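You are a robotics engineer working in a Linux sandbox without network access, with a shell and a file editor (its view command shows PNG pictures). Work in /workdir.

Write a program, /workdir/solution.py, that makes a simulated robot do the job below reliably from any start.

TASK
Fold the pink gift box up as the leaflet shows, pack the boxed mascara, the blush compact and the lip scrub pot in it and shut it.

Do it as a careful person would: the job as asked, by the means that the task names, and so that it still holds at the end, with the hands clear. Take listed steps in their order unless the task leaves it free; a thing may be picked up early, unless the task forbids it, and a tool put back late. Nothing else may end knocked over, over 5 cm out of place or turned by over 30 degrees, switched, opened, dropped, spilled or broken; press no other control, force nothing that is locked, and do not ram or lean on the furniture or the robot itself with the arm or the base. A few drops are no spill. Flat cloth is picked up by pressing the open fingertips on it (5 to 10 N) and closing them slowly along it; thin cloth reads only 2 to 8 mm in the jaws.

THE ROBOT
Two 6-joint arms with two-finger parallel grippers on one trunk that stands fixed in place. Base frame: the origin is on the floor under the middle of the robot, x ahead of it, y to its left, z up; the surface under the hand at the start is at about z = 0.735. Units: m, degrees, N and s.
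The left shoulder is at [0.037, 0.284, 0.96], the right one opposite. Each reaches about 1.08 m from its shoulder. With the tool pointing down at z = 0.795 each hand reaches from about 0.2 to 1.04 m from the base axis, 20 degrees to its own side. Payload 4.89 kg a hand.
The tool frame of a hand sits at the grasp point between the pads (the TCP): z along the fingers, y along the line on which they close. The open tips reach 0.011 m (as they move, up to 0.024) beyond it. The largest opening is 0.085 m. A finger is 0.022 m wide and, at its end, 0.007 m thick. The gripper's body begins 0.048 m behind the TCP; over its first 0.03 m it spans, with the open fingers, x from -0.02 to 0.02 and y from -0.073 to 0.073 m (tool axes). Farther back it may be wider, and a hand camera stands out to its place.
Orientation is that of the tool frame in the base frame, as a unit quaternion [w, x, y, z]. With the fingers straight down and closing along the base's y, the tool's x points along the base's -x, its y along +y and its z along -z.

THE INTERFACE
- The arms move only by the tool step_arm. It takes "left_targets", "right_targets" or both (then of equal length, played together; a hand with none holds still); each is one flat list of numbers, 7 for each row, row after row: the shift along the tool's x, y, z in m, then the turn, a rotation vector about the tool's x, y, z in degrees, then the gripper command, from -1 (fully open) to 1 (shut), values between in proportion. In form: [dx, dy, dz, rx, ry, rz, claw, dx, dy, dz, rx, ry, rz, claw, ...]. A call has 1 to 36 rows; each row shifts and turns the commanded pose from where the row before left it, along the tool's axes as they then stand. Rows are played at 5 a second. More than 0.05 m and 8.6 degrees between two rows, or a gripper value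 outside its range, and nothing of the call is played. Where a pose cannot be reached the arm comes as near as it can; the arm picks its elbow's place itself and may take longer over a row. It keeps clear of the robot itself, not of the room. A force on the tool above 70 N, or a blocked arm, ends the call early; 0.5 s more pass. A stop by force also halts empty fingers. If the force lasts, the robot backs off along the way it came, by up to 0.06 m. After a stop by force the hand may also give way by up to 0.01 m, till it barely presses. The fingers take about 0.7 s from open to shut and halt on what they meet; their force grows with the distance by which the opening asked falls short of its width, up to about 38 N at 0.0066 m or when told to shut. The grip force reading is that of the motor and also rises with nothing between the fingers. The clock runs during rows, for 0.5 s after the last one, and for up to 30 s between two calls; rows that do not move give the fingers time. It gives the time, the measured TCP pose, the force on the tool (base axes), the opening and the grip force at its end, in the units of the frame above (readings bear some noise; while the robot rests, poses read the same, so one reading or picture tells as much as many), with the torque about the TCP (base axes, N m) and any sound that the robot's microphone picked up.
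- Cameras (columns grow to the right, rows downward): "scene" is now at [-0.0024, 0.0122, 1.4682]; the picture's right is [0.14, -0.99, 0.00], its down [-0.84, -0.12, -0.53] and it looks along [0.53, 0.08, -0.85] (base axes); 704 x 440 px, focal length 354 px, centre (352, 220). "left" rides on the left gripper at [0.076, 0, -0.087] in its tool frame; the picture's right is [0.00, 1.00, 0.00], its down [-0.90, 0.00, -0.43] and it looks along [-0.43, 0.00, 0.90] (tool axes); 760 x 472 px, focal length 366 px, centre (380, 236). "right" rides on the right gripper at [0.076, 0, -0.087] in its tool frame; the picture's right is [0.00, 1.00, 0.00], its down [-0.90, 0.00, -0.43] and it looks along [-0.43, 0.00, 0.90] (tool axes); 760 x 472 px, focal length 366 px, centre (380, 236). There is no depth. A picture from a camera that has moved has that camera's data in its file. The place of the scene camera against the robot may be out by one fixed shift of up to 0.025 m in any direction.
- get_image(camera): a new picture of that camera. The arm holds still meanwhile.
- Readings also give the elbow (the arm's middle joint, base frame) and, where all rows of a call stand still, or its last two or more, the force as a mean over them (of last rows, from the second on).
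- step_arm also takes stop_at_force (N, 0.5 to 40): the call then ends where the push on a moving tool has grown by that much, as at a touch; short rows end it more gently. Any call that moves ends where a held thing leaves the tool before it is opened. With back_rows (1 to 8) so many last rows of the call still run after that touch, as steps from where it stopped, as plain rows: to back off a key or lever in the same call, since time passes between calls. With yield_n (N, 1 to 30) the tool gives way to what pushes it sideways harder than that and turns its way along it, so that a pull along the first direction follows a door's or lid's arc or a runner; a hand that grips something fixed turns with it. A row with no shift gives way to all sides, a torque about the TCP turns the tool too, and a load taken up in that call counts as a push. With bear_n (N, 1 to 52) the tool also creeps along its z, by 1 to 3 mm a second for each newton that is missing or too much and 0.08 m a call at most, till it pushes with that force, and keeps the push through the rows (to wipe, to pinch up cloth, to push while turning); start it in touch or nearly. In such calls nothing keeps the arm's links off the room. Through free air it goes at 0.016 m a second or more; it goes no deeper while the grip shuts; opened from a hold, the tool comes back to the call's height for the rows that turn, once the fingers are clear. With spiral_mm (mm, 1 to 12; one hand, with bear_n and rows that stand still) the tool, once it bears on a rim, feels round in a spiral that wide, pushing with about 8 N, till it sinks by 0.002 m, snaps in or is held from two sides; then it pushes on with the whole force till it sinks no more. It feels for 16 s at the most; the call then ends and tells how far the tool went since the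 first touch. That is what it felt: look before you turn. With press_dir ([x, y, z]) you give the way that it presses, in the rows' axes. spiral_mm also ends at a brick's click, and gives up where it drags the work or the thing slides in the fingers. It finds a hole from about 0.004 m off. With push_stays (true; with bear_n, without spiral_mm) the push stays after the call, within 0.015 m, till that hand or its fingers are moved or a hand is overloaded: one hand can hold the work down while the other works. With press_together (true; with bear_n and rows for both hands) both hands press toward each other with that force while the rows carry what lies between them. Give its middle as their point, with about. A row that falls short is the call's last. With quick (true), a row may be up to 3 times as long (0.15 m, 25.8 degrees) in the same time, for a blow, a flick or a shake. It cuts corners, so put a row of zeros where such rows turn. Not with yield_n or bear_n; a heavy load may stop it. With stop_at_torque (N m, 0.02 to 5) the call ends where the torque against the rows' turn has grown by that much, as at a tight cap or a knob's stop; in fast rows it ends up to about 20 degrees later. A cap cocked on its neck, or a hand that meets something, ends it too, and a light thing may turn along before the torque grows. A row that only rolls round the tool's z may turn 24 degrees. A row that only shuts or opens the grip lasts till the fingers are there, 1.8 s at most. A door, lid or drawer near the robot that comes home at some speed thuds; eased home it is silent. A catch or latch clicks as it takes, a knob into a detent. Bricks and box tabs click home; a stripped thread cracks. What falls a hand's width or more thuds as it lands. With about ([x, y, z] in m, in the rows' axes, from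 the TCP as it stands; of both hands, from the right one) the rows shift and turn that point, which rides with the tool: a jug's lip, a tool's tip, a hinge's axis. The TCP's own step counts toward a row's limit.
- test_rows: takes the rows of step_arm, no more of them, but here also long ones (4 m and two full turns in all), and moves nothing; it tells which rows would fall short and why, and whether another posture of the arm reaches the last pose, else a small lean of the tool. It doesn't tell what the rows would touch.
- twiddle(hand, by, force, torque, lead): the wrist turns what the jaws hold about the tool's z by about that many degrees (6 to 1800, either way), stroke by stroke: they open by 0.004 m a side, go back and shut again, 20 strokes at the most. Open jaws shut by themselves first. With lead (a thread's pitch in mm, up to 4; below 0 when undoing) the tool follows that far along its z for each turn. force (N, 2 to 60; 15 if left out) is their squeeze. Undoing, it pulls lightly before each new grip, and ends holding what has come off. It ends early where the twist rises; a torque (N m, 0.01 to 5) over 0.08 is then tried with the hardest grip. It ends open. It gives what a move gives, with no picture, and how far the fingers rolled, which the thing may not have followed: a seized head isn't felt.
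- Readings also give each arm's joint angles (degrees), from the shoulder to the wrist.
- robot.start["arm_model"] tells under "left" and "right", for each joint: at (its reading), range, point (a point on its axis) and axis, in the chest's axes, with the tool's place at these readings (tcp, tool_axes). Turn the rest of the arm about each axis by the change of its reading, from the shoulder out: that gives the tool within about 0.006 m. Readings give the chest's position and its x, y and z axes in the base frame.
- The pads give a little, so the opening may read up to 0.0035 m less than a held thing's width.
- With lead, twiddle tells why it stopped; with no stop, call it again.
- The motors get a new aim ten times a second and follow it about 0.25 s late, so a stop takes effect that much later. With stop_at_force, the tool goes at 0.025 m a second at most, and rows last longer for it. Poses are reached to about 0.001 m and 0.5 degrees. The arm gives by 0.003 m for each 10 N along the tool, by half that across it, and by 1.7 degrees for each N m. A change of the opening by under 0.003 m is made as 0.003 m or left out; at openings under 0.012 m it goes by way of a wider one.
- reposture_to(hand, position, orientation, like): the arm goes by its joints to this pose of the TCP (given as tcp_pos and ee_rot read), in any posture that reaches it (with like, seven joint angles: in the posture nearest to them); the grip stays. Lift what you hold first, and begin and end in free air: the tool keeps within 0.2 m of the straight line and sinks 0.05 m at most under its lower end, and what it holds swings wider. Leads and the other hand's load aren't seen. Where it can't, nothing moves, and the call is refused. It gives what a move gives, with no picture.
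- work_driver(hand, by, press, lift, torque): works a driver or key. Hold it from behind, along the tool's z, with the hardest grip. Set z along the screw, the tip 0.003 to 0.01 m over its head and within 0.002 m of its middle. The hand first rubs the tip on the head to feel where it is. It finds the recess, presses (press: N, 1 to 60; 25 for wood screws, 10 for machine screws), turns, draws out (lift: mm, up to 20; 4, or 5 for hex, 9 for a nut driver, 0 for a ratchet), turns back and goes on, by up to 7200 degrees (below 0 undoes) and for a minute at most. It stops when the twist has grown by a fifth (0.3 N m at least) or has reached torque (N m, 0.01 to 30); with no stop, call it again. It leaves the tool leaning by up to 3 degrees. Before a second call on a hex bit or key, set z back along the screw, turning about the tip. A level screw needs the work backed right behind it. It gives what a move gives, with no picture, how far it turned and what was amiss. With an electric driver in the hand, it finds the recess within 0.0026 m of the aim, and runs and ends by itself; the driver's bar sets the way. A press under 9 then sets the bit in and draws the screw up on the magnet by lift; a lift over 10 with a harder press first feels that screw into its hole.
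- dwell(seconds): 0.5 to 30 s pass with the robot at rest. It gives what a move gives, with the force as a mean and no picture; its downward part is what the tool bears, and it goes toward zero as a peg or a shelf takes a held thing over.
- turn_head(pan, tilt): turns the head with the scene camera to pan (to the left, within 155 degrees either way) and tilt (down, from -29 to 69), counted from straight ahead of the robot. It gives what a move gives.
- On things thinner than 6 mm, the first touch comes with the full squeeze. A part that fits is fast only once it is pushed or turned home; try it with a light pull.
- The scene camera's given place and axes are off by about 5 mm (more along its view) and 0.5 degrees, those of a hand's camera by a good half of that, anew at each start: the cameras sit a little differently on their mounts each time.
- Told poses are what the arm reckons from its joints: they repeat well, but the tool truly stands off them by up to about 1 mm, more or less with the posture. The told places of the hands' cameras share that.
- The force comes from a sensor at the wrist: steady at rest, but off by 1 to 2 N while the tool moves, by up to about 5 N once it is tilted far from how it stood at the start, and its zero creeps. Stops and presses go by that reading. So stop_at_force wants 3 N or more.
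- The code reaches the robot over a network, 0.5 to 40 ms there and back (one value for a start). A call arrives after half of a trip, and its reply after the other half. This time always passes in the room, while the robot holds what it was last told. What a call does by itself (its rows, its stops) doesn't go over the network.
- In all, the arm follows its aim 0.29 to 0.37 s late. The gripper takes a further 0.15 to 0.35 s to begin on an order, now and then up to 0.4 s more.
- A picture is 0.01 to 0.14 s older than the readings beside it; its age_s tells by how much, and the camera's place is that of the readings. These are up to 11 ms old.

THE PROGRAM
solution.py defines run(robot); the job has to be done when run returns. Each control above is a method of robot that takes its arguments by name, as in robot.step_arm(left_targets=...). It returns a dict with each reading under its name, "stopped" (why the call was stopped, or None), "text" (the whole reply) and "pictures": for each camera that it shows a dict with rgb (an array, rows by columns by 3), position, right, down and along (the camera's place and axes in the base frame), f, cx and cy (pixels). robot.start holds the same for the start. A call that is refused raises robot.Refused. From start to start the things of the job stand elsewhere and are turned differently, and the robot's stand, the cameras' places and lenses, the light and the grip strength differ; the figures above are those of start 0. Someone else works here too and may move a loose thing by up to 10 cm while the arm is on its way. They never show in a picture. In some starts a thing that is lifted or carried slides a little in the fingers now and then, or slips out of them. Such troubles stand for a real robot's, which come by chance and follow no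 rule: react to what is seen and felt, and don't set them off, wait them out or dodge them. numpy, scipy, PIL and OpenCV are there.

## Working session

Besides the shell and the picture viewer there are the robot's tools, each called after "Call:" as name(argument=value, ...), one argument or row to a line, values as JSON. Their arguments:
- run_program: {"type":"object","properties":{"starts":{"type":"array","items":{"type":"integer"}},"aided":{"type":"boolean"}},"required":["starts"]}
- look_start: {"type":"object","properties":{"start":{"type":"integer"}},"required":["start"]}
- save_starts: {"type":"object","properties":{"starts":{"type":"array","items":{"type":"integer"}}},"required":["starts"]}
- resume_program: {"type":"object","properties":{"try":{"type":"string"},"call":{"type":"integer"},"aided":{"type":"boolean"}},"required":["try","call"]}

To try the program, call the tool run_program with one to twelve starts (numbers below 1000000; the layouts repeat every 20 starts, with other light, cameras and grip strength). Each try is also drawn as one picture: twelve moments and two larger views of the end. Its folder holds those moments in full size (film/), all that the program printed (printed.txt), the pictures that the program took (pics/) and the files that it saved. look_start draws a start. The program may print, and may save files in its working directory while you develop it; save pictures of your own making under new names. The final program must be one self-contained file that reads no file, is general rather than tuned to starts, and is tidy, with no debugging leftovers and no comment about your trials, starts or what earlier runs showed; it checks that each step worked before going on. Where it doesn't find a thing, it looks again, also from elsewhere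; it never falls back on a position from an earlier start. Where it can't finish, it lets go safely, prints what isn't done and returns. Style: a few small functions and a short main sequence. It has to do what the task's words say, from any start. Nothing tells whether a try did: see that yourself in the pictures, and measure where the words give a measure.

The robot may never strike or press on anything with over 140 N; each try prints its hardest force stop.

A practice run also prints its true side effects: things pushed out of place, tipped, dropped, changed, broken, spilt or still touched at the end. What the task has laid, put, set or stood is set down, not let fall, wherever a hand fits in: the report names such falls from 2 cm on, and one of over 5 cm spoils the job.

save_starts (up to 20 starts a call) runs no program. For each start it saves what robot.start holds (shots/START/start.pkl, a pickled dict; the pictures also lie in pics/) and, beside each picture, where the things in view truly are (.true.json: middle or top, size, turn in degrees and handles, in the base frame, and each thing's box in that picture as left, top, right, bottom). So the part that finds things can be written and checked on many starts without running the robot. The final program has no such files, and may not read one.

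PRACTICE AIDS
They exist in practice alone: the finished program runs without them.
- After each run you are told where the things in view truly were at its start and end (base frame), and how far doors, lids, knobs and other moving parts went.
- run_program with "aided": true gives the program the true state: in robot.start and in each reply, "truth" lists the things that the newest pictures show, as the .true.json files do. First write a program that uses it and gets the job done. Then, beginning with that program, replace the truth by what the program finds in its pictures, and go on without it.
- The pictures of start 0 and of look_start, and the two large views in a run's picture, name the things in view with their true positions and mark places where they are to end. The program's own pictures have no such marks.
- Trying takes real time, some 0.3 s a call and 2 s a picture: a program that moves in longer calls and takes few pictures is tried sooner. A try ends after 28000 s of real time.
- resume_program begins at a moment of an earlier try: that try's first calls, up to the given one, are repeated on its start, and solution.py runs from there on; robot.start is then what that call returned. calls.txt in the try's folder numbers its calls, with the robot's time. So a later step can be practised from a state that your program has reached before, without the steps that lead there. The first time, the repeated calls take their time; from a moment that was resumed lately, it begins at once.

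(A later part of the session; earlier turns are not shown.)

Call:
run_program(
  starts=[301,304,313,306,309,307,303],
  aided=true,
)

```text
start 301: the program ran to its end; ended at 1327 s after 783 calls; force stops 0; side effects: gift is still touched; picture: runs/088_start301/film.png
truly, at the start (base frame, m): pink gift box middle [0.518, 0.07, 0.736], turned 4.0 degrees; boxed mascara middle [0.63, -0.332, 0.749], turned -130.0 degrees; pink gift box inside top [0.518, 0.071, 0.738], turned 4.0 degrees; blush compact middle [0.585, -0.27, 0.748], turned -147.0 degrees; lip scrub pot middle [0.514, -0.235, 0.749], turned -126.0 degrees; gift box leaflet middle [0.777, 0.146, 0.868], turned -86.0 degrees; pink gift box right side middle [0.626, 0.078, 0.736], turned to -0.0 degrees (shut 90.0, open 0.0); pink gift box right back ear middle [0.619, 0.168, 0.736], turned to 0.0 degrees (shut 90.0, open 0.0); pink gift box right front ear middle [0.633, -0.015, 0.736], turned to -0.0 degrees (shut 90.0, open 0.0); pink gift box back wall middle [0.511, 0.161, 0.736], turned to -0.0 degrees (shut 90.0, open 0.0); pink gift box front wall middle [0.525, -0.021, 0.736], turned to -0.0 degrees (shut 90.0, open 0.0); pink gift box wall top middle [0.527, -0.049, 0.736], turned to -0.0 degrees (shut 90.0, open 0.0); pink gift box inner wall middle [0.529, -0.077, 0.736], turned to -0.0 degrees (shut 90.0, open 0.0); pink gift box left side middle [0.409, 0.062, 0.736], turned to -0.0 degrees (shut 90.0, open 0.0); pink gift box right lid wing middle [0.602, 0.257, 0.736], turned to 0.0 degrees (shut 90.0, open 0.0); pink gift box lid middle [0.505, 0.246, 0.736], turned to -0.0 degrees (shut 90.0, open 0.0)
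truly, at the end (base frame, m): pink gift box middle [0.488, 0.086, 0.736], turned 1.0 degrees; boxed mascara middle [0.63, -0.332, 0.749], turned -130.0 degrees; pink gift box inside top [0.488, 0.088, 0.738], turned 1.0 degrees; blush compact middle [0.585, -0.27, 0.748], turned -147.0 degrees; lip scrub pot middle [0.514, -0.235, 0.749], turned -126.0 degrees; pink gift box back wall middle [0.486, 0.177, 0.742], turned to 11.9 degrees (shut 90.0, open 0.0); pink gift box left back ear middle [0.431, 0.148, 0.76], turned to 91.3 degrees (shut 90.0, open 0.0); pink gift box right back ear middle [0.542, 0.151, 0.76], turned to 88.9 degrees (shut 90.0, open 0.0); pink gift box left side middle [0.404, 0.085, 0.761], turned to 91.9 degrees (shut 90.0, open 0.0); pink gift box right side middle [0.571, 0.087, 0.761], turned to 91.9 degrees (shut 90.0, open 0.0); pink gift box lid middle [0.485, 0.261, 0.759], turned to -0.1 degrees (shut 90.0, open 0.0); pink gift box left front ear middle [0.434, 0.023, 0.76], turned to 90.5 degrees (shut 90.0, open 0.0); pink gift box right front ear middle [0.542, 0.023, 0.76], turned to 89.2 degrees (shut 90.0, open 0.0); pink gift box inner wall middle [0.489, -0.021, 0.772], turned to 87.0 degrees (shut 90.0, open 0.0); pink gift box left lid wing middle [0.388, 0.263, 0.76], turned to 0.1 degrees (shut 90.0, open 0.0); pink gift box right lid wing middle [0.583, 0.265, 0.76], turned to 0.1 degrees (shut 90.0, open 0.0)
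truly, parts that move: pink gift box right side turns from 90 (shut) to 0 (open) degrees: -0 at the start, -0 to 160.6 on the way, 91.9 at the end; pink gift box right back ear turns from 90 (shut) to 0 (open) degrees: 0 at the start, -77.8 to 152.1 on the way, 88.9 at the end; pink gift box right front ear turns from 90 (shut) to 0 (open) degrees: -0 at the start, -77.8 to 151.2 on the way, 89.2 at the end; pink gift box back wall turns from 90 (shut) to 0 (open) degrees: -0 at the start, -0 to 43.5 on the way, 11.9 at the end; pink gift box front wall turns from 90 (shut) to 0 (open) degrees: -0 at the start, -0 to 90.6 on the way, 12.7 at the end; pink gift box wall top turns from 90 (shut) to 0 (open) degrees: -0 at the start, -0 to 60.1 on the way, 22.3 at the end; pink gift box inner wall turns from 90 (shut) to 0 (open) degrees: -0 at the start, -0 to 145.5 on the way, 87 at the end; pink gift box left side turns from 90 (shut) to 0 (open) degrees: -0 at the start, -0 to 160.3 on the way, 91.9 at the end
locking the front wall: stopped in row 3 (right hand): the held thing left the tool; the commanded pose is now the measured one
FAILED in 4 Trouble('locking the front wall did not work')

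start 304: the program ran to its end; ended at 1701 s after 962 calls; force stops 0; side effects: none; picture: runs/088_start304/film.png
truly, at the start (base frame, m): pink gift box middle [0.496, 0.27, 0.736], turned 0.0 degrees; boxed mascara middle [0.467, -0.092, 0.749], turned -24.0 degrees; pink gift box inside top [0.496, 0.272, 0.738], turned 0.0 degrees; blush compact middle [0.42, -0.153, 0.748], turned -41.0 degrees; lip scrub pot middle [0.407, -0.231, 0.749], turned -20.0 degrees; pink gift box right back ear middle [0.604, 0.361, 0.736], turned to 0.0 degrees (shut 90.0, open 0.0); pink gift box right lid wing middle [0.594, 0.45, 0.736], turned to 0.0 degrees (shut 90.0, open 0.0); spares tray middle [0.43, -0.161, 0.743], turned -29.0 degrees; pink gift box right side middle [0.604, 0.27, 0.736], turned to -0.0 degrees (shut 90.0, open 0.0); pink gift box back wall middle [0.496, 0.361, 0.736], turned to -0.0 degrees (shut 90.0, open 0.0); pink gift box lid middle [0.496, 0.447, 0.736], turned to -0.0 degrees (shut 90.0, open 0.0); gift box leaflet middle [0.785, 0.156, 0.868], turned -84.0 degrees; pink gift box lid flap middle [0.496, 0.529, 0.736], turned to 0.0 degrees (shut 90.0, open 0.0); pink gift box right front ear middle [0.604, 0.178, 0.736], turned to -0.0 degrees (shut 90.0, open 0.0); pink gift box inner wall middle [0.496, 0.123, 0.736], turned to -0.0 degrees (shut 90.0, open 0.0); pink gift box left lid wing middle [0.398, 0.45, 0.736], turned to 0.0 degrees (shut 90.0, open 0.0)
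truly, at the end (base frame, m): pink gift box middle [0.483, 0.202, 0.736], turned 1.0 degrees; pink gift box inside top [0.483, 0.204, 0.738], turned 1.0 degrees; pink gift box lid middle [0.483, 0.21, 0.785], turned to 92.8 degrees (shut 90.0, open 0.0); pink gift box back wall middle [0.482, 0.27, 0.761], turned to 87.5 degrees (shut 90.0, open 0.0); pink gift box wall top middle [0.483, 0.139, 0.785], turned to 92.7 degrees (shut 90.0, open 0.0); pink gift box right back ear middle [0.538, 0.266, 0.76], turned to 90.3 degrees (shut 90.0, open 0.0); pink gift box right lid wing middle [0.561, 0.207, 0.767], turned to 95.0 degrees (shut 90.0, open 0.0); pink gift box right side middle [0.566, 0.203, 0.761], turned to 91.5 degrees (shut 90.0, open 0.0); pink gift box left back ear middle [0.426, 0.265, 0.761], turned to 90.2 degrees (shut 90.0, open 0.0); pink gift box lid flap middle [0.483, 0.147, 0.765], turned to 86.8 degrees (shut 90.0, open 0.0); pink gift box left lid wing middle [0.404, 0.206, 0.767], turned to 92.8 degrees (shut 90.0, open 0.0); pink gift box inner wall middle [0.483, 0.143, 0.761], turned to 86.5 degrees (shut 90.0, open 0.0); pink gift box front wall middle [0.483, 0.136, 0.761], turned to 89.4 degrees (shut 90.0, open 0.0); pink gift box left side middle [0.399, 0.202, 0.761], turned to 90.5 degrees (shut 90.0, open 0.0); pink gift box right front ear middle [0.537, 0.14, 0.76], turned to 89.6 degrees (shut 90.0, open 0.0); pink gift box left front ear middle [0.429, 0.138, 0.761], turned to 89.6 degrees (shut 90.0, open 0.0)
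truly, parts that move: pink gift box right back ear turns from 90 (shut) to 0 (open) degrees: 0 at the start, -76.2 to 154.1 on the way, 90.3 at the end; pink gift box right lid wing turns from 90 (shut) to 0 (open) degrees: 0 at the start, 0 to 160.3 on the way, 95 at the end; pink gift box right side turns from 90 (shut) to 0 (open) degrees: -0 at the start, -0 to 160.1 on the way, 91.5 at the end; pink gift box back wall turns from 90 (shut) to 0 (open) degrees: -0 at the start, -0 to 90.5 on the way, 87.5 at the end; pink gift box lid turns from 90 (shut) to 0 (open) degrees: -0 at the start, -0.8 to 92.8 on the way, 92.8 at the end; pink gift box lid flap turns from 90 (shut) to 0 (open) degrees: 0 at the start, -2.6 to 132.6 on the way, 86.8 at the end; pink gift box right front ear turns from 90 (shut) to 0 (open) degrees: -0 at the start, -76.2 to 152.7 on the way, 89.6 at the end; pink gift box inner wall turns from 90 (shut) to 0 (open) degrees: -0 at the start, -0 to 110 on the way, 86.5 at the end

start 313: the program ran to its end; ended at 1847 s after 1066 calls; force stops 1, the hardest at 70 N; side effects: none; picture: runs/088_start313/film.png
truly, at the start (base frame, m): pink gift box middle [0.483, 0.083, 0.736], turned -1.0 degrees; boxed mascara middle [0.41, -0.311, 0.749], turned -160.0 degrees; pink gift box inside top [0.483, 0.085, 0.738], turned -1.0 degrees; blush compact middle [0.402, -0.235, 0.748], turned -177.0 degrees; lip scrub pot middle [0.358, -0.17, 0.749], turned -156.0 degrees; gift box leaflet middle [0.755, 0.06, 0.868], turned -85.0 degrees; pink gift box right back ear middle [0.593, 0.172, 0.736], turned to 0.0 degrees (shut 90.0, open 0.0); pink gift box right side middle [0.591, 0.081, 0.736], turned to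 -0.0 degrees (shut 90.0, open 0.0); pink gift box back wall middle [0.485, 0.175, 0.736], turned to -0.0 degrees (shut 90.0, open 0.0); pink gift box right lid wing middle [0.585, 0.261, 0.736], turned to 0.0 degrees (shut 90.0, open 0.0); pink gift box right front ear middle [0.589, -0.011, 0.736], turned to -0.0 degrees (shut 90.0, open 0.0); pink gift box lid middle [0.487, 0.261, 0.736], turned to -0.0 degrees (shut 90.0, open 0.0); pink gift box front wall middle [0.481, -0.008, 0.736], turned to -0.0 degrees (shut 90.0, open 0.0); pink gift box wall top middle [0.48, -0.036, 0.736], turned to -0.0 degrees (shut 90.0, open 0.0); pink gift box left back ear middle [0.376, 0.177, 0.736], turned to 0.0 degrees (shut 90.0, open 0.0); pink gift box left side middle [0.374, 0.086, 0.736], turned to -0.0 degrees (shut 90.0, open 0.0)
truly, at the end (base frame, m): pink gift box middle [0.482, 0.204, 0.736], turned 3.0 degrees; pink gift box inside top [0.481, 0.205, 0.738], turned 3.0 degrees; pink gift box lid middle [0.481, 0.211, 0.785], turned to 92.7 degrees (shut 90.0, open 0.0); pink gift box back wall middle [0.478, 0.271, 0.761], turned to 87.4 degrees (shut 90.0, open 0.0); pink gift box wall top middle [0.485, 0.14, 0.785], turned to 92.4 degrees (shut 90.0, open 0.0); pink gift box right back ear middle [0.534, 0.27, 0.761], turned to 89.5 degrees (shut 90.0, open 0.0); pink gift box right lid wing middle [0.56, 0.212, 0.767], turned to 92.4 degrees (shut 90.0, open 0.0); pink gift box right side middle [0.565, 0.208, 0.761], turned to 90.2 degrees (shut 90.0, open 0.0); pink gift box left back ear middle [0.422, 0.264, 0.76], turned to 89.5 degrees (shut 90.0, open 0.0); pink gift box lid flap middle [0.485, 0.148, 0.765], turned to 86.9 degrees (shut 90.0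, open 0.0); pink gift box left lid wing middle [0.403, 0.203, 0.767], turned to 92.0 degrees (shut 90.0, open 0.0); pink gift box inner wall middle [0.485, 0.144, 0.761], turned to 86.7 degrees (shut 90.0, open 0.0); pink gift box front wall middle [0.485, 0.137, 0.761], turned to 89.4 degrees (shut 90.0, open 0.0); pink gift box left side middle [0.398, 0.199, 0.761], turned to 91.3 degrees (shut 90.0, open 0.0); pink gift box right front ear middle [0.54, 0.143, 0.761], turned to 89.6 degrees (shut 90.0, open 0.0); pink gift box left front ear middle [0.431, 0.137, 0.76], turned to 89.6 degrees (shut 90.0, open 0.0)
truly, parts that move: pink gift box right back ear turns from 90 (shut) to 0 (open) degrees: 0 at the start, -76 to 155.1 on the way, 89.5 at the end; pink gift box right side turns from 90 (shut) to 0 (open) degrees: -0 at the start, -0.1 to 160.1 on the way, 90.2 at the end; pink gift box back wall turns from 90 (shut) to 0 (open) degrees: -0 at the start, -0 to 90.5 on the way, 87.4 at the end; pink gift box right lid wing turns from 90 (shut) to 0 (open) degrees: 0 at the start, -0.1 to 155.7 on the way, 92.4 at the end; pink gift box right front ear turns from 90 (shut) to 0 (open) degrees: -0 at the start, -76 to 153.1 on the way, 89.6 at the end; pink gift box lid turns from 90 (shut) to 0 (open) degrees: -0 at the start, -0.8 to 94.9 on the way, 92.7 at the end; pink gift box front wall turns from 90 (shut) to 0 (open) degrees: -0 at the start, -0 to 90.6 on the way, 89.4 at the end; pink gift box wall top turns from 90 (shut) to 0 (open) degrees: -0 at the start, -0 to 98.3 on the way, 92.4 at the end
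lifting the left side: stopped in row 3 (left hand): the force on the tool passed its limit at 70 N (the readings are from after the stop); the commanded pose is now the measured one
folding the left side: lifting the left side did not work

start 306: the program ran to its end; ended at 1759 s after 1024 calls; force stops 2, the hardest at 98 N; side effects: none; picture: runs/088_start306/film.png
truly, at the start (base frame, m): pink gift box middle [0.394, 0.101, 0.736], turned -9.0 degrees; boxed mascara middle [0.302, -0.2, 0.749], turned 16.0 degrees; pink gift box inside top [0.394, 0.103, 0.738], turned -9.0 degrees; blush compact middle [0.305, -0.277, 0.748], turned -1.0 degrees; lip scrub pot middle [0.345, -0.345, 0.749], turned 20.0 degrees; gift box leaflet middle [0.706, 0.096, 0.868], turned -93.0 degrees; pink gift box right side middle [0.501, 0.084, 0.736], turned to -0.0 degrees (shut 90.0, open 0.0); pink gift box right back ear middle [0.515, 0.174, 0.736], turned to 0.0 degrees (shut 90.0, open 0.0); pink gift box right front ear middle [0.487, -0.007, 0.736], turned to -0.0 degrees (shut 90.0, open 0.0); spares tray middle [0.317, -0.277, 0.743], turned 11.0 degrees; pink gift box right lid wing middle [0.518, 0.264, 0.736], turned to 0.0 degrees (shut 90.0, open 0.0); folded shorts middle [0.394, -0.745, 0.759], turned -89.0 degrees; pink gift box back wall middle [0.408, 0.191, 0.736], turned to -0.0 degrees (shut 90.0, open 0.0); pink gift box front wall middle [0.38, 0.011, 0.736], turned to -0.0 degrees (shut 90.0, open 0.0); folded shorts middle [0.387, -0.748, 0.743], turned -91.0 degrees; pink gift box wall top middle [0.375, -0.017, 0.736], turned to -0.0 degrees (shut 90.0, open 0.0)
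truly, at the end (base frame, m): pink gift box middle [0.463, 0.225, 0.736], turned 3.0 degrees; pink gift box inside top [0.463, 0.226, 0.738], turned 3.0 degrees; pink gift box lid middle [0.462, 0.232, 0.785], turned to 92.8 degrees (shut 90.0, open 0.0); pink gift box back wall middle [0.459, 0.292, 0.761], turned to 87.4 degrees (shut 90.0, open 0.0); pink gift box wall top middle [0.466, 0.161, 0.785], turned to 92.0 degrees (shut 90.0, open 0.0); pink gift box right back ear middle [0.516, 0.291, 0.761], turned to 89.5 degrees (shut 90.0, open 0.0); pink gift box right lid wing middle [0.542, 0.233, 0.767], turned to 91.1 degrees (shut 90.0, open 0.0); pink gift box right side middle [0.547, 0.229, 0.761], turned to 90.0 degrees (shut 90.0, open 0.0); pink gift box left back ear middle [0.403, 0.285, 0.761], turned to 89.4 degrees (shut 90.0, open 0.0); pink gift box lid flap middle [0.465, 0.17, 0.765], turned to 86.9 degrees (shut 90.0, open 0.0); pink gift box left lid wing middle [0.384, 0.225, 0.767], turned to 93.8 degrees (shut 90.0, open 0.0); pink gift box inner wall middle [0.466, 0.165, 0.761], turned to 87.1 degrees (shut 90.0, open 0.0); pink gift box front wall middle [0.466, 0.158, 0.761], turned to 89.4 degrees (shut 90.0, open 0.0); pink gift box right front ear middle [0.521, 0.164, 0.761], turned to 89.6 degrees (shut 90.0, open 0.0); pink gift box left side middle [0.379, 0.221, 0.761], turned to 89.9 degrees (shut 90.0, open 0.0); pink gift box left front ear middle [0.411, 0.159, 0.761], turned to 89.6 degrees (shut 90.0, open 0.0)
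truly, parts that move: pink gift box right side turns from 90 (shut) to 0 (open) degrees: -0 at the start, -0 to 159.9 on the way, 90 at the end; pink gift box right back ear turns from 90 (shut) to 0 (open) degrees: 0 at the start, -75.5 to 154.2 on the way, 89.5 at the end; pink gift box right front ear turns from 90 (shut) to 0 (open) degrees: -0 at the start, -75.6 to 152.3 on the way, 89.6 at the end; pink gift box right lid wing turns from 90 (shut) to 0 (open) degrees: 0 at the start, -0.3 to 153.6 on the way, 91.1 at the end; pink gift box back wall turns from 90 (shut) to 0 (open) degrees: -0 at the start, -0 to 90.5 on the way, 87.4 at the end; pink gift box front wall turns from 90 (shut) to 0 (open) degrees: -0 at the start, -0 to 90.6 on the way, 89.4 at the end; pink gift box wall top turns from 90 (shut) to 0 (open) degrees: -0 at the start, -0 to 97.2 on the way, 92 at the end; pink gift box inner wall turns from 90 (shut) to 0 (open) degrees: 0 at the start, 0 to 109.1 on the way, 87.1 at the end
scrambling: stopped in row 27 (left hand): the force on the tool passed its limit at 98 N (the readings are from after the stop); the commanded pose is now the measured one
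lifting the left side: stopped in row 4 (left hand): the force on the tool passed its limit at 70 N (the readings are from after the stop); the commanded pose is now the measured one

start 309: the program ran to its end; ended at 1472 s after 826 calls; force stops 0; side effects: none; picture: runs/088_start309/film.png
truly, at the start (base frame, m): pink gift box middle [0.463, 0.259, 0.736], turned 150.0 degrees; boxed mascara middle [0.401, -0.282, 0.749], turned 169.0 degrees; pink gift box inside top [0.462, 0.258, 0.738], turned 150.0 degrees; blush compact middle [0.433, -0.212, 0.748], turned 152.0 degrees; lip scrub pot middle [0.428, -0.134, 0.749], turned 173.0 degrees; pink gift box left front ear middle [0.603, 0.286, 0.736], turned to -0.0 degrees (shut 90.0, open 0.0); pink gift box left side middle [0.557, 0.206, 0.736], turned to -0.0 degrees (shut 90.0, open 0.0); gift box leaflet middle [0.726, 0.099, 0.868], turned -91.0 degrees; pink gift box front wall middle [0.508, 0.339, 0.736], turned to -0.0 degrees (shut 90.0, open 0.0); pink gift box wall top middle [0.521, 0.363, 0.736], turned to -0.0 degrees (shut 90.0, open 0.0); pink gift box inner wall middle [0.535, 0.387, 0.736], turned to -0.0 degrees (shut 90.0, open 0.0); spares tray middle [0.422, -0.207, 0.743], turned 164.0 degrees; pink gift box left back ear middle [0.512, 0.127, 0.736], turned to 0.0 degrees (shut 90.0, open 0.0); pink gift box back wall middle [0.418, 0.18, 0.736], turned to -0.0 degrees (shut 90.0, open 0.0); pink gift box right front ear middle [0.414, 0.393, 0.736], turned to -0.0 degrees (shut 90.0, open 0.0); pink gift box right side middle [0.368, 0.313, 0.736], turned to -0.0 degrees (shut 90.0, open 0.0)
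truly, at the end (base frame, m): pink gift box middle [0.463, 0.221, 0.736], turned 1.0 degrees; pink gift box inside top [0.463, 0.222, 0.738], turned 1.0 degrees; pink gift box lid middle [0.463, 0.228, 0.785], turned to 93.0 degrees (shut 90.0, open 0.0); pink gift box back wall middle [0.462, 0.288, 0.761], turned to 87.5 degrees (shut 90.0, open 0.0); pink gift box wall top middle [0.464, 0.157, 0.785], turned to 93.9 degrees (shut 90.0, open 0.0); pink gift box right back ear middle [0.518, 0.285, 0.76], turned to 89.5 degrees (shut 90.0, open 0.0); pink gift box right lid wing middle [0.541, 0.226, 0.767], turned to 92.8 degrees (shut 90.0, open 0.0); pink gift box right side middle [0.546, 0.222, 0.761], turned to 91.5 degrees (shut 90.0, open 0.0); pink gift box left back ear middle [0.406, 0.283, 0.761], turned to 89.5 degrees (shut 90.0, open 0.0); pink gift box lid flap middle [0.463, 0.166, 0.764], turned to 86.7 degrees (shut 90.0, open 0.0); pink gift box left lid wing middle [0.384, 0.224, 0.767], turned to 91.4 degrees (shut 90.0, open 0.0); pink gift box inner wall middle [0.463, 0.161, 0.761], turned to 85.2 degrees (shut 90.0, open 0.0); pink gift box front wall middle [0.464, 0.154, 0.761], turned to 89.4 degrees (shut 90.0, open 0.0); pink gift box left side middle [0.379, 0.22, 0.761], turned to 90.4 degrees (shut 90.0, open 0.0); pink gift box right front ear middle [0.518, 0.158, 0.76], turned to 89.6 degrees (shut 90.0, open 0.0); pink gift box left front ear middle [0.409, 0.157, 0.761], turned to 89.6 degrees (shut 90.0, open 0.0)
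truly, parts that move: pink gift box left front ear turns from 90 (shut) to 0 (open) degrees: -0 at the start, -76.2 to 154.2 on the way, 89.6 at the end; pink gift box left side turns from 90 (shut) to 0 (open) degrees: -0 at the start, -0 to 160.1 on the way, 90.4 at the end; pink gift box front wall turns from 90 (shut) to 0 (open) degrees: -0 at the start, -0 to 90.6 on the way, 89.4 at the end; pink gift box wall top turns from 90 (shut) to 0 (open) degrees: -0 at the start, -0 to 97.8 on the way, 93.9 at the end; pink gift box inner wall turns from 90 (shut) to 0 (open) degrees: -0 at the start, -0 to 101.2 on the way, 85.2 at the end; pink gift box left back ear turns from 90 (shut) to 0 (open) degrees: 0 at the start, -76.2 to 154.3 on the way, 89.5 at the end; pink gift box back wall turns from 90 (shut) to 0 (open) degrees: -0 at the start, -0 to 90.5 on the way, 87.5 at the end; pink gift box right front ear turns from 90 (shut) to 0 (open) degrees: -0 at the start, -77 to 154 on the way, 89.6 at the end

start 307: the program ran to its end; ended at 1181 s after 728 calls; force stops 1, the hardest at 70 N; side effects: none; picture: runs/088_start307/film.png
truly, at the start (base frame, m): pink gift box middle [0.433, 0.191, 0.736], turned 12.0 degrees; boxed mascara middle [0.433, -0.228, 0.749], turned -130.0 degrees; pink gift box inside top [0.433, 0.193, 0.738], turned 12.0 degrees; blush compact middle [0.388, -0.166, 0.748], turned -147.0 degrees; lip scrub pot middle [0.318, -0.131, 0.749], turned -126.0 degrees; gift box leaflet middle [0.668, 0.203, 0.868], turned -84.0 degrees; pink gift box right side middle [0.54, 0.213, 0.736], turned to -0.0 degrees (shut 90.0, open 0.0); pink gift box right front ear middle [0.558, 0.122, 0.736],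 turned to -0.0 degrees (shut 90.0, open 0.0); pink gift box front wall middle [0.452, 0.102, 0.736], turned to -0.0 degrees (shut 90.0, open 0.0); pink gift box right back ear middle [0.521, 0.302, 0.736], turned to 0.0 degrees (shut 90.0, open 0.0); pink gift box wall top middle [0.457, 0.074, 0.736], turned to -0.0 degrees (shut 90.0, open 0.0); pink gift box inner wall middle [0.463, 0.047, 0.736], turned to 0.0 degrees (shut 90.0, open 0.0); pink gift box back wall middle [0.415, 0.28, 0.736], turned to -0.0 degrees (shut 90.0, open 0.0); pink gift box left side middle [0.327, 0.169, 0.736], turned to -0.0 degrees (shut 90.0, open 0.0); pink gift box left front ear middle [0.346, 0.079, 0.736], turned to -0.0 degrees (shut 90.0, open 0.0); pink gift box right lid wing middle [0.493, 0.387, 0.736], turned to 0.0 degrees (shut 90.0, open 0.0)
truly, at the end (base frame, m): pink gift box middle [0.393, 0.142, 0.736], turned 4.0 degrees; pink gift box inside top [0.393, 0.144, 0.738], turned 4.0 degrees; pink gift box lid middle [0.392, 0.149, 0.785], turned to 93.1 degrees (shut 90.0, open 0.0); pink gift box back wall middle [0.388, 0.21, 0.761], turned to 87.4 degrees (shut 90.0, open 0.0); pink gift box wall top middle [0.397, 0.079, 0.785], turned to 92.3 degrees (shut 90.0, open 0.0); pink gift box right back ear middle [0.445, 0.209, 0.761], turned to 89.4 degrees (shut 90.0, open 0.0); pink gift box right lid wing middle [0.472, 0.152, 0.767], turned to 87.9 degrees (shut 90.0, open 0.0); pink gift box right side middle [0.477, 0.148, 0.761], turned to 90.0 degrees (shut 90.0, open 0.0); pink gift box left back ear middle [0.332, 0.202, 0.761], turned to 89.4 degrees (shut 90.0, open 0.0); pink gift box lid flap middle [0.397, 0.087, 0.764], turned to 86.5 degrees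 (shut 90.0, open 0.0); pink gift box left lid wing middle [0.312, 0.141, 0.767], turned to 87.9 degrees (shut 90.0, open 0.0); pink gift box inner wall middle [0.397, 0.083, 0.761], turned to 86.9 degrees (shut 90.0, open 0.0); pink gift box front wall middle [0.397, 0.076, 0.761], turned to 89.4 degrees (shut 90.0, open 0.0); pink gift box left side middle [0.309, 0.136, 0.761], turned to 90.1 degrees (shut 90.0, open 0.0); pink gift box right front ear middle [0.452, 0.083, 0.761], turned to 89.6 degrees (shut 90.0, open 0.0); pink gift box left front ear middle [0.343, 0.075, 0.761], turned to 89.6 degrees (shut 90.0, open 0.0)
truly, parts that move: pink gift box right side turns from 90 (shut) to 0 (open) degrees: -0 at the start, -0 to 160.5 on the way, 90 at the end; pink gift box right front ear turns from 90 (shut) to 0 (open) degrees: -0 at the start, -77.4 to 153.4 on the way, 89.6 at the end; pink gift box front wall turns from 90 (shut) to 0 (open) degrees: -0 at the start, -0 to 90.6 on the way, 89.4 at the end; pink gift box right back ear turns from 90 (shut) to 0 (open) degrees: 0 at the start, -77.4 to 151.5 on the way, 89.4 at the end; pink gift box wall top turns from 90 (shut) to 0 (open) degrees: -0 at the start, -0 to 97.5 on the way, 92.3 at the end; pink gift box inner wall turns from 90 (shut) to 0 (open) degrees: 0 at the start, 0 to 109.8 on the way, 86.9 at the end; pink gift box back wall turns from 90 (shut) to 0 (open) degrees: -0 at the start, -0 to 90.5 on the way, 87.4 at the end; pink gift box left side turns from 90 (shut) to 0 (open) degrees: -0 at the start, -0 to 160.1 on the way, 90.1 at the end
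lifting the left wing: stopped in row 3 (left hand): the force on the tool passed its limit at 70 N (the readings are from after the stop); the commanded pose is now the measured one

start 303: the program ran to its end; ended at 1034 s after 582 calls; force stops 0; side effects: none; picture: runs/088_start303/film.png
truly, at the start (base frame, m): pink gift box middle [0.416, -0.017, 0.736], turned 12.0 degrees; boxed mascara middle [0.295, -0.309, 0.749], turned 89.0 degrees; pink gift box inside top [0.416, -0.015, 0.738], turned 12.0 degrees; blush compact middle [0.37, -0.329, 0.748], turned 72.0 degrees; lip scrub pot middle [0.446, -0.312, 0.749], turned 93.0 degrees; gift box leaflet middle [0.676, 0.106, 0.868], turned -76.0 degrees; spares tray middle [0.373, -0.318, 0.743], turned 84.0 degrees; pink gift box right front ear middle [0.542, -0.084, 0.736], turned to -0.0 degrees (shut 90.0, open 0.0); pink gift box right side middle [0.523, 0.007, 0.736], turned to -0.0 degrees (shut 90.0, open 0.0); pink gift box right back ear middle [0.503, 0.095, 0.736], turned to 0.0 degrees (shut 90.0, open 0.0); pink gift box front wall middle [0.436, -0.106, 0.736], turned to -0.0 degrees (shut 90.0, open 0.0); pink gift box wall top middle [0.442, -0.133, 0.736], turned to -0.0 degrees (shut 90.0, open 0.0); pink gift box inner wall middle [0.448, -0.16, 0.736], turned to 0.0 degrees (shut 90.0, open 0.0); folded shorts middle [0.394, -0.795, 0.759], turned -89.0 degrees; pink gift box back wall middle [0.397, 0.072, 0.736], turned to -0.0 degrees (shut 90.0, open 0.0); folded shorts middle [0.387, -0.798, 0.743], turned -91.0 degrees
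truly, at the end (base frame, m): pink gift box middle [0.393, -0.038, 0.736], turned 0.0 degrees; pink gift box inside top [0.393, -0.037, 0.738], turned 0.0 degrees; pink gift box lid middle [0.393, -0.031, 0.785], turned to 92.6 degrees (shut 90.0, open 0.0); pink gift box back wall middle [0.394, 0.029, 0.761], turned to 87.4 degrees (shut 90.0, open 0.0); pink gift box wall top middle [0.393, -0.102, 0.785], turned to 90.8 degrees (shut 90.0, open 0.0); pink gift box right back ear middle [0.45, 0.025, 0.761], turned to 89.4 degrees (shut 90.0, open 0.0); pink gift box right lid wing middle [0.474, -0.034, 0.767], turned to 87.9 degrees (shut 90.0, open 0.0); pink gift box right side middle [0.477, -0.038, 0.761], turned to 90.3 degrees (shut 90.0, open 0.0); pink gift box left back ear middle [0.337, 0.025, 0.761], turned to 89.4 degrees (shut 90.0, open 0.0); pink gift box lid flap middle [0.393, -0.094, 0.765], turned to 87.0 degrees (shut 90.0, open 0.0); pink gift box left lid wing middle [0.313, -0.034, 0.767], turned to 87.9 degrees (shut 90.0, open 0.0); pink gift box inner wall middle [0.393, -0.098, 0.761], turned to 88.3 degrees (shut 90.0, open 0.0); pink gift box front wall middle [0.393, -0.105, 0.761], turned to 89.4 degrees (shut 90.0, open 0.0); pink gift box left side middle [0.309, -0.038, 0.761], turned to 90.1 degrees (shut 90.0, open 0.0); pink gift box right front ear middle [0.448, -0.102, 0.761], turned to 89.6 degrees (shut 90.0, open 0.0); pink gift box left front ear middle [0.339, -0.102, 0.761], turned to 89.6 degrees (shut 90.0, open 0.0)
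truly, parts that move: pink gift box right front ear turns from 90 (shut) to 0 (open) degrees: -0 at the start, -77.2 to 150.1 on the way, 89.6 at the end; pink gift box right side turns from 90 (shut) to 0 (open) degrees: -0 at the start, -0 to 160.4 on the way, 90.3 at the end; pink gift box right back ear turns from 90 (shut) to 0 (open) degrees: 0 at the start, -77.1 to 152.9 on the way, 89.4 at the end; pink gift box front wall turns from 90 (shut) to 0 (open) degrees: -0 at the start, -0 to 90.6 on the way, 89.4 at the end; pink gift box wall top turns from 90 (shut) to 0 (open) degrees: -0 at the start, -0 to 98.4 on the way, 90.8 at the end; pink gift box inner wall turns from 90 (shut) to 0 (open) degrees: 0 at the start, 0 to 109.5 on the way, 88.3 at the end; pink gift box back wall turns from 90 (shut) to 0 (open) degrees: -0 at the start, -0 to 90.5 on the way, 87.4 at the end; pink gift box left side turns from 90 (shut) to 0 (open) degrees: -0 at the start, -0 to 160.2 on the way, 90.1 at the end
```

```bash
cd /workdir; for s in 301 304 313 306 309 307 303; do echo "== $s"; grep -E "scrambl|no room|low agree| ! |Trace|Error" runs/088_start$s/log.txt | cut -c1-140 | head -8; grep -E "look r right wing" runs/088_start$s/log.txt | tail -1 | grep -oE "(LW|RW)=[0-9/]+" | tr '\n' ' '; tail -1 runs/088_start$s/log.txt | cut -c1-200; cat runs/088_start$s/printed.txt | cut -c1-160; done
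```

```text
== 301
scrambled [  0.471   0.103 159.059]
   #632 ! stopped in row 4 (right hand): the held thing left the tool; the commanded pose is now the measured one
   #636 ! stopped in row 3 (right hand): the held thing left the tool; the commanded pose is now the measured one
   low agreement 0.47 298 [0.491 0.094 0.876]
   low agreement 0.26 277 [0.486 0.119 1.503]
Traceback (most recent call last):
== end #783 1327s real 1844s err(-1.4,-0.9,0.1) FW=60 IW=60/87 LBE=93/91 LFE=91/90 LS=90/92 RBE=88/89 RFE=89/89 RS=93/92 WT=52
locking the front wall: stopped in row 3 (right hand): the held thing left the tool; the commanded pose is now the measured one
FAILED in 4 Trouble('locking the front wall did not work')
== 304
scrambled [  0.451   0.286 157.394]
   #622 ! stopped in row 3 (right hand): the held thing left the tool; the commanded pose is now the measured one
LW=92/93 RW=94/95 == end #962 1700s real 2506s err(1.8,-1.6,-0.1) BW=85/88 FL=88/87 LBE=96/90 LW=95/93 LID=91/93 RBE=95/90 RW=95/95
== 313
scrambled [  0.444   0.208 154.103]
   #415 ! stopped in row 3 (left hand): the force on the tool passed its limit at 70 N (the readings are from after the stop); the commanded
   #754 ! stopped in row 3 (right hand): the held thing left the tool; the commanded pose is now the measured one
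LW=91/92 RW=91/92 == end #1066 1847s real 2709s err(-0.5,-2.3,0.3) BW=85/87 FL=88/87 LBE=86/90 LW=95/92 LID=92/93 RBE=93/90 RW=95/92
lifting the left side: stopped in row 3 (left hand): the force on the tool passed its limit at 70 N (the readings are from after the stop); the commanded pose i
folding the left side: lifting the left side did not work
== 306
   #116 ! stopped in row 27 (left hand): the force on the tool passed its limit at 98 N (the readings are from after the stop); the commande
   low agreement 0.12 313 [ 0.454  0.405 42.508]
   low agreement 0.13 315 [ 0.454  0.404 42.459]
scrambled [  0.468   0.438 167.878]
   #448 ! stopped in row 4 (left hand): the force on the tool passed its limit at 70 N (the readings are from after the stop); the commanded
   #712 ! stopped in row 3 (right hand): the held thing left the tool; the commanded pose is now the measured one
LW=94/94 RW=91/91 == end #1024 1759s real 2410s err(2.1,-2.2,-0.3) BW=85/87 FL=88/87 LBE=93/89 LW=95/94 LID=91/93 RBE=93/90 RW=95/91
scrambling: stopped in row 27 (left hand): the force on the tool passed its limit at 98 N (the readings are from after the stop); the commanded pose is now the 
lifting the left side: stopped in row 4 (left hand): the force on the tool passed its limit at 70 N (the readings are from after the stop); the commanded pose i
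== 309
LW=90/91 RW=91/93 == end #826 1472s real 2047s err(-1.1,0.3,-0.3) BW=85/88 FL=88/87 LBE=91/90 LW=95/91 LID=90/93 RBE=90/90 RW=95/93
== 307
   #511 ! stopped in row 3 (left hand): the force on the tool passed its limit at 70 N (the readings are from after the stop); the commanded
LW=85/86 RW=85/86 == end #728 1181s real 1682s err(0.9,-0.4,-0.0) BW=85/87 FL=88/86 LBE=89/89 LW=95/88 LID=90/93 RBE=92/89 RW=95/88
lifting the left wing: stopped in row 3 (left hand): the force on the tool passed its limit at 70 N (the readings are from after the stop); the commanded pose i
== 303
LW=87/87 RW=85/86 == end #582 1034s real 1569s err(0.6,-2.5,0.0) BW=84/87 FL=88/87 LBE=94/89 LW=95/88 LID=95/93 RBE=87/89 RW=95/88
```

```bash
cd /workdir
echo "== 301"; sed -n '/== 4 /,$p' runs/088_start301/log.txt | cut -c1-170 | head -48
```

```text
== 301
== 4 the front wall #486 882s real 1190s
 #493 893s look r  (0.481,0.110,1.2) a=0.92/410 err(-2.0,0.2,-0.0) LBE=94/92 LFE=90/90 LS=88/88 RBE=91/90 RFE=88/89 RS=87/87
 #499 899s look r  (0.481,0.110,1.2) a=0.94/410 err(-1.8,0.1,0.1) LBE=93/92 LFE=90/90 LS=88/88 RBE=91/90 RFE=88/89 RS=87/87
 #513 919s look r inner wall (0.483,0.111,1.0) a=0.94/408 err(-2.0,-0.1,0.0) IW=1 LBE=93/92 LFE=90/90 LS=88/88 RBE=91/90 RFE=89/89 RS=87/87 WT=14
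 #516 922s look r  (0.483,0.111,1.0) a=0.92/403 err(-2.3,0.1,0.0) IW=0 LBE=94/92 LFE=90/90 LS=88/88 RBE=91/90 RFE=89/89 RS=87/87 WT=14
 #530 942s look r inner wall (0.483,0.111,0.9) a=0.94/411 err(-2.2,-0.2,0.0) IW=19 LBE=94/92 LFE=90/90 LS=88/88 RBE=91/90 RFE=89/89 RS=87/87 WT=13
 #533 946s look r  (0.483,0.111,1.0) a=0.91/407 err(-1.8,-0.3,0.1) IW=21 LBE=93/92 LFE=91/90 LS=88/88 RBE=90/90 RFE=89/89 RS=87/87 WT=12
 #561 993s look r front wall (0.483,0.109,0.9) a=0.72/348 err(-1.8,-0.6,0.2) FW=52/52 IW=101/72 LBE=93/92 LFE=93/89 LS=89/89 RBE=90/90 RFE=89/88 RS=89/89 WT=78/33
 #564 997s look r  (0.483,0.109,0.9) a=0.92/261 err(-1.9,-0.9,0.1) FW=49/52 IW=58/72 LBE=92/92 LFE=95/89 LS=90/89 RBE=90/90 RFE=89/88 RS=89/89 WT=49/33
 #586 1031s look r front wall (0.483,0.109,1.0) a=0.73/346 err(-1.6,-0.8,0.2) FW=52/52 IW=101/72 LBE=92/92 LFE=97/89 LS=90/90 RBE=90/90 RFE=89/89 RS=90/90 WT=78/34
 #589 1035s look r  (0.483,0.109,1.0) a=0.94/265 err(-2.2,-1.0,0.2) FW=50/52 IW=59/72 LBE=92/92 LFE=98/89 LS=90/90 RBE=90/90 RFE=89/89 RS=90/90 WT=49/34
 #611 1068s look r front wall (0.483,0.108,0.8) a=0.74/351 err(-2.3,-1.0,0.1) FW=52/52 IW=101/72 LBE=92/92 LFE=99/89 LS=91/90 RBE=90/90 RFE=89/89 RS=90/90 WT=78/34
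 #614 1072s look r  (0.483,0.108,0.8) a=0.92/265 err(-2.2,-0.7,0.0) FW=49/52 IW=58/72 LBE=92/92 LFE=98/89 LS=91/90 RBE=90/90 RFE=89/89 RS=90/90 WT=50/34
   #632 ! stopped in row 4 (right hand): the held thing left the tool; the commanded pose is now the measured one
   #636 ! stopped in row 3 (right hand): the held thing left the tool; the commanded pose is now the measured one
   low agreement 0.47 298 [0.491 0.094 0.876]
   low agreement 0.26 277 [0.486 0.119 1.503]
 #655 1132s look r  (0.485,0.088,1.0) a=0.65/324 err(-0.6,2.2,-0.0) FW=99/21 IW=101/73 LBE=96/91 LFE=98/88 LS=91/92 RBE=92/89 RFE=86/88 RS=93/92 WT=78/16
 #661 1140s look r  (0.485,0.087,1.0) a=0.64/307 err(-0.9,2.1,0.0) FW=100 IW=101/73 LBE=96/91 LFE=98/88 LS=91/92 RBE=92/89 RFE=85/88 RS=93/92 WT=79
 #677 1162s look r front wall (0.485,0.085,0.8) a=0.76/360 err(-1.9,-0.6,-0.1) FW=37 IW=103/64 LBE=92/91 LFE=88/88 LS=92/92 RBE=90/89 RFE=88/88 RS=92/92 WT=80
 #680 1166s look r  (0.485,0.085,0.8) a=0.77/302 err(-2.0,-1.3,0.0) FW=39 IW=56/64 LBE=91/91 LFE=88/88 LS=93/92 RBE=89/89 RFE=88/88 RS=92/92 WT=50
 #702 1201s look r front wall (0.485,0.085,0.6) a=0.78/360 err(-2.0,-1.3,-0.1) FW=-1 IW=101/84 LBE=91/91 LFE=92/90 LS=93/92 RBE=88/89 RFE=90/89 RS=92/92 WT=63
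 #705 1205s look r  (0.485,0.086,0.6) a=0.81/378 err(-1.8,-0.6,-0.1) FW=9 IW=65/84 LBE=92/91 LFE=91/90 LS=92/92 RBE=89/89 RFE=89/89 RS=91/92 WT=51
 #733 1252s look r front wall (0.487,0.086,0.9) a=0.68/333 err(-1.4,-0.5,0.1) FW=60 IW=101/86 LBE=93/91 LFE=90/90 LS=90/92 RBE=89/89 RFE=89/89 RS=93/92 WT=78
 #736 1256s look r  (0.487,0.085,0.8) a=0.69/240 err(-1.2,-1.3,0.0) FW=61 IW=64/86 LBE=92/91 LFE=88/90 LS=91/92 RBE=87/89 RFE=89/89 RS=93/92 WT=56
 #758 1289s look r front wall (0.487,0.086,0.9) a=0.72/347 err(-1.0,-0.5,0.1) FW=60 IW=101/87 LBE=93/91 LFE=90/90 LS=91/92 RBE=88/89 RFE=89/89 RS=93/92 WT=78
 #761 1293s look r  (0.487,0.085,0.8) a=0.73/283 err(-1.0,-1.4,-0.1) FW=61 IW=64/87 LBE=92/91 LFE=88/90 LS=91/92 RBE=87/89 RFE=89/89 RS=93/92 WT=56
 #783 1327s look r front wall (0.487,0.085,0.9) a=0.67/332 err(-1.4,-0.9,0.1) FW=60 IW=101/87 LBE=93/91 LFE=91/90 LS=90/92 RBE=88/89 RFE=89/89 RS=93/92 WT=78
Traceback (most recent call last):
  File "solution.py", line 1394, in run
    try: STEPS[k][1](job)
         ~~~~~~~~~~~^^^^^
  File "solution.py", line 1050, in fold_front_wall
    job.repeat("locking the front wall", lambda: roll_wall(job, next(offsets)), 9)
    ~~~~~~~~~~^^^^^^^^^^^^^^^^^^^^^^^^^^^^^^^^^^^^^^^^^^^^^^^^^^^^^^^^^^^^^^^^^^^^
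  File "solution.py", line 646, in repeat
    raise Trouble(f"{what} did not work")
<run_path>.Trouble: locking the front wall did not work
 every row is in reach
== end #783 1327s real 1844s err(-1.4,-0.9,0.1) FW=60 IW=60/87 LBE=93/91 LFE=91/90 LS=90/92 RBE=88/89 RFE=89/89 RS=93/92 WT=52
```

```bash
cd /workdir && echo "== 313"; sed -n '/== 2 /,/== 3 /p' runs/088_start313/log.txt | cut -c1-150 | head -34; echo "== 306"; grep -B4 -A5 -E "#116 !|#448 !" runs/088_start306/log.txt | cut -c1-150; echo "== 307"; grep -B5 -A4 -E "#511 !" runs/088_start307/log.txt | cut -c1-150
```

```text
== 313
== 2 the sides #366 647s real 921s
 #371 656s look r  (0.475,0.364,-0.0) a=0.96/304 err(0.7,-0.4,0.1)
 #372 slide [ 0.475  0.364 -0.031] -> [ 0.48   0.28  -0.031] tests 41 [[0.0, 0.2], [0.0, -0.0]]
 #388 682s look r  (0.482,0.285,0.1) a=0.97/302 err(0.9,-0.4,0.0)
 #394 689s look r  (0.482,0.285,0.0) a=0.97/300 err(0.6,-0.6,0.2)
 #406 706s look r left side (0.488,0.287,0.9) a=0.98/306 err(0.7,-0.5,0.0) LS=2/3
 #409 709s look r  (0.487,0.287,0.9) a=0.96/300 err(0.4,-0.2,0.0) LS=3/3
   #415 ! stopped in row 3 (left hand): the force on the tool passed its limit at 70 N (the readings are from after the stop); the commanded pose is n
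 #424 728s look r  (0.491,0.288,1.6) a=0.96/302 err(0.7,-0.4,-0.0) LS=3/3
 #430 734s look r  (0.491,0.287,1.5) a=0.96/300 err(0.5,-0.6,0.1) LS=2/3
 #442 751s look r left side (0.498,0.290,2.7) a=0.96/297 err(0.8,-0.6,0.0) LS=4/4
 #445 754s look r  (0.498,0.290,2.8) a=0.98/295 err(0.6,-0.4,0.1) LS=4/4
 #446 slide [0.498 0.29  2.793] -> [0.48  0.28  2.793] tests 47 [[0.0, 0.2], [0.0, -0.0]]
 #464 780s look r  (0.478,0.279,2.9) a=0.98/301 err(0.7,-0.4,0.1) LS=4/4
 #470 786s look r  (0.478,0.280,2.9) a=0.97/299 err(0.6,-0.4,0.1) LS=4/4
 #482 803s look r left side (0.487,0.282,4.5) a=0.95/300 err(0.6,-0.6,0.1) LS=4/4
 #489 811s look r  (0.483,0.281,4.4) a=0.98/301 err(0.7,-0.5,0.1) LS=3/4
 #495 816s look r  (0.483,0.281,4.4) a=0.98/301 err(0.8,0.0,0.1) LS=4/4
 #509 837s look r left side (0.487,0.283,4.9) a=0.97/289 err(0.6,-0.6,0.1) LS=25/27
 #512 840s look r  (0.487,0.282,4.9) a=0.94/288 err(0.7,-0.8,0.2) LS=26/27
 #524 872s look r left side (0.487,0.283,5.0) a=0.91/294 err(0.3,-0.3,-0.0) LBE=-22/-43 LFE=-41/-43 LS=95/95
 #527 875s look r  (0.487,0.283,5.0) a=0.94/293 err(0.5,-0.2,-0.0) LBE=-22/-43 LFE=-42/-43 LS=95/95
 #537 889s look r right side (0.486,0.283,4.7) a=0.95/297 err(0.3,-0.3,-0.0) LBE=-22/-43 LFE=-42/-43 LS=95/95 RS=0/0
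 #540 892s look r  (0.486,0.283,4.7) a=0.92/290 err(0.6,-0.2,-0.0) LBE=-22/-43 LFE=-41/-43 LS=95/95 RS=-0/0
 #554 913s look r right side (0.482,0.282,3.7) a=0.94/282 err(0.6,-0.5,-0.0) LBE=-22/-43 LFE=-42/-43 LS=95/95 RS=26/27
 #557 916s look r  (0.483,0.282,3.7) a=0.92/281 err(0.5,-0.6,0.0) LBE=-22/-43 LFE=-42/-43 LS=95/95 RS=26/27
 #569 948s look r right side (0.483,0.283,3.5) a=0.88/289 err(0.9,-0.1,0.1) LBE=-22/-43 LFE=-42/-43 LS=95/95 RBE=-22/-42 RFE=-41/-42 RS=95/95
== 3 the ears #569 948s real 1379s
== 306
 #89 147s look l  (0.421,0.120,16.9) a=0.98/371 err(0.0,1.8,0.0)
 #91 slide [ 0.421  0.12  16.944] -> [ 0.421  0.12  42.944] tests 9 [[0.1, 0.17], [-0.11, -0.1]]
 #107 179s look l  (0.423,0.123,42.8) a=0.98/316 err(0.4,1.2,-0.0)
 #109 slide [ 0.423  0.123 42.787] -> [ 0.46   0.42  42.787] tests 11 [[0.1, 0.17], [-0.11, -0.1]]
   #116 ! stopped in row 27 (left hand): the force on the tool passed its limit at 98 N (the readings are from after the stop); the commanded pose is 
   low agreement 0.12 313 [ 0.454  0.405 42.508]
   low agreement 0.13 315 [ 0.454  0.404 42.459]
 #136 223s look l  (0.449,0.336,41.9) a=0.99/320 err(0.6,1.4,0.1)
 #138 slide [ 0.449  0.336 41.85 ] -> [ 0.46  0.42 41.85] tests 13 [[0.1, 0.17], [-0.11, -0.1]]
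 #154 255s look l  (0.460,0.420,41.3) a=0.98/315 err(0.3,1.2,0.1)
--
 #417 710s look r  (0.444,0.422,0.1) a=0.98/298 err(0.8,-0.5,-0.1)
 #418 slide [0.444 0.422 0.104] -> [0.44  0.28  0.104] tests 44 [[0.0, 0.2], [0.0, -0.0]]
 #434 737s look r  (0.441,0.288,-0.3) a=0.97/307 err(0.7,-0.1,-0.1)
 #440 743s look r  (0.441,0.288,-0.4) a=0.98/299 err(0.6,-0.6,-0.1)
   #448 ! stopped in row 4 (left hand): the force on the tool passed its limit at 70 N (the readings are from after the stop); the commanded pose is n
 #457 764s look r  (0.450,0.290,1.3) a=0.97/304 err(1.0,-0.5,-0.0)
 #463 770s look r  (0.450,0.290,1.3) a=0.96/302 err(0.9,-0.2,-0.0)
 #477 789s look r left side (0.457,0.292,2.6) a=0.97/288 err(1.1,-0.6,-0.1) LS=23/24
 #480 792s look r  (0.457,0.292,2.6) a=0.97/292 err(0.7,-0.6,-0.1) LS=23/24
 #492 823s look r left side (0.457,0.292,2.8) a=0.93/296 err(0.6,-0.1,-0.1) LBE=-22/-42 LFE=-41/-42 LS=95/95
== 307
 #458 714s look l  (0.402,0.181,2.6) a=0.78/272 err(-1.4,-0.1,-0.4) BW=7/6 B=6 FL=16/16 LBE=91/90 LID=-1/0 RBE=85/89
 #468 737s look l flap (0.402,0.181,2.7) a=0.82/302 err(-0.6,-1.1,-0.2) BW=5/6 B=6 FL=77/78 LBE=89/90 LID=2/0 RBE=84/89
 #476 749s look r  (0.403,0.181,2.9) a=0.92/241 err(0.0,0.1,-0.1) BW=6/7 FL=75/78 LBE=91/90 LID=1/-0 RBE=89/89
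 #492 slide [0.403 0.181 2.871] -> [0.42  0.14  2.871] tests 59 [[0.0, 0.2], [0.0, -0.0]]
 #508 771s look r  (0.421,0.143,3.3) a=0.94/247 err(0.0,-0.1,0.2) BW=5/5 FL=75/78 LBE=91/90 LID=0/-0 RBE=89/89
   #511 ! stopped in row 3 (left hand): the force on the tool passed its limit at 70 N (the readings are from after the stop); the commanded pose is n
 #518 780s look r  (0.421,0.143,3.4) a=0.91/243 err(0.5,0.3,0.3) BW=5/6 FL=75/78 LBE=91/90 LID=1/-0 RBE=89/89
 #524 786s look r  (0.421,0.143,3.3) a=0.96/249 err(-0.1,0.3,0.1) BW=4/6 B=5 FL=76/78 LBE=90/90 LID=1/-0 RBE=89/89
 #538 805s look r left wing (0.424,0.144,3.5) a=0.93/253 err(-0.2,0.3,-0.1) BW=4/6 B=5 FL=76/78 LBE=91/90 LW=23/24 LID=1/-0 RBE=89/89
 #541 808s look r  (0.423,0.144,3.6) a=0.94/245 err(-0.2,0.3,-0.1) BW=4/6 B=5 FL=75/78 LBE=90/90 LW=23/24 LID=1/-0 RBE=89/89
```

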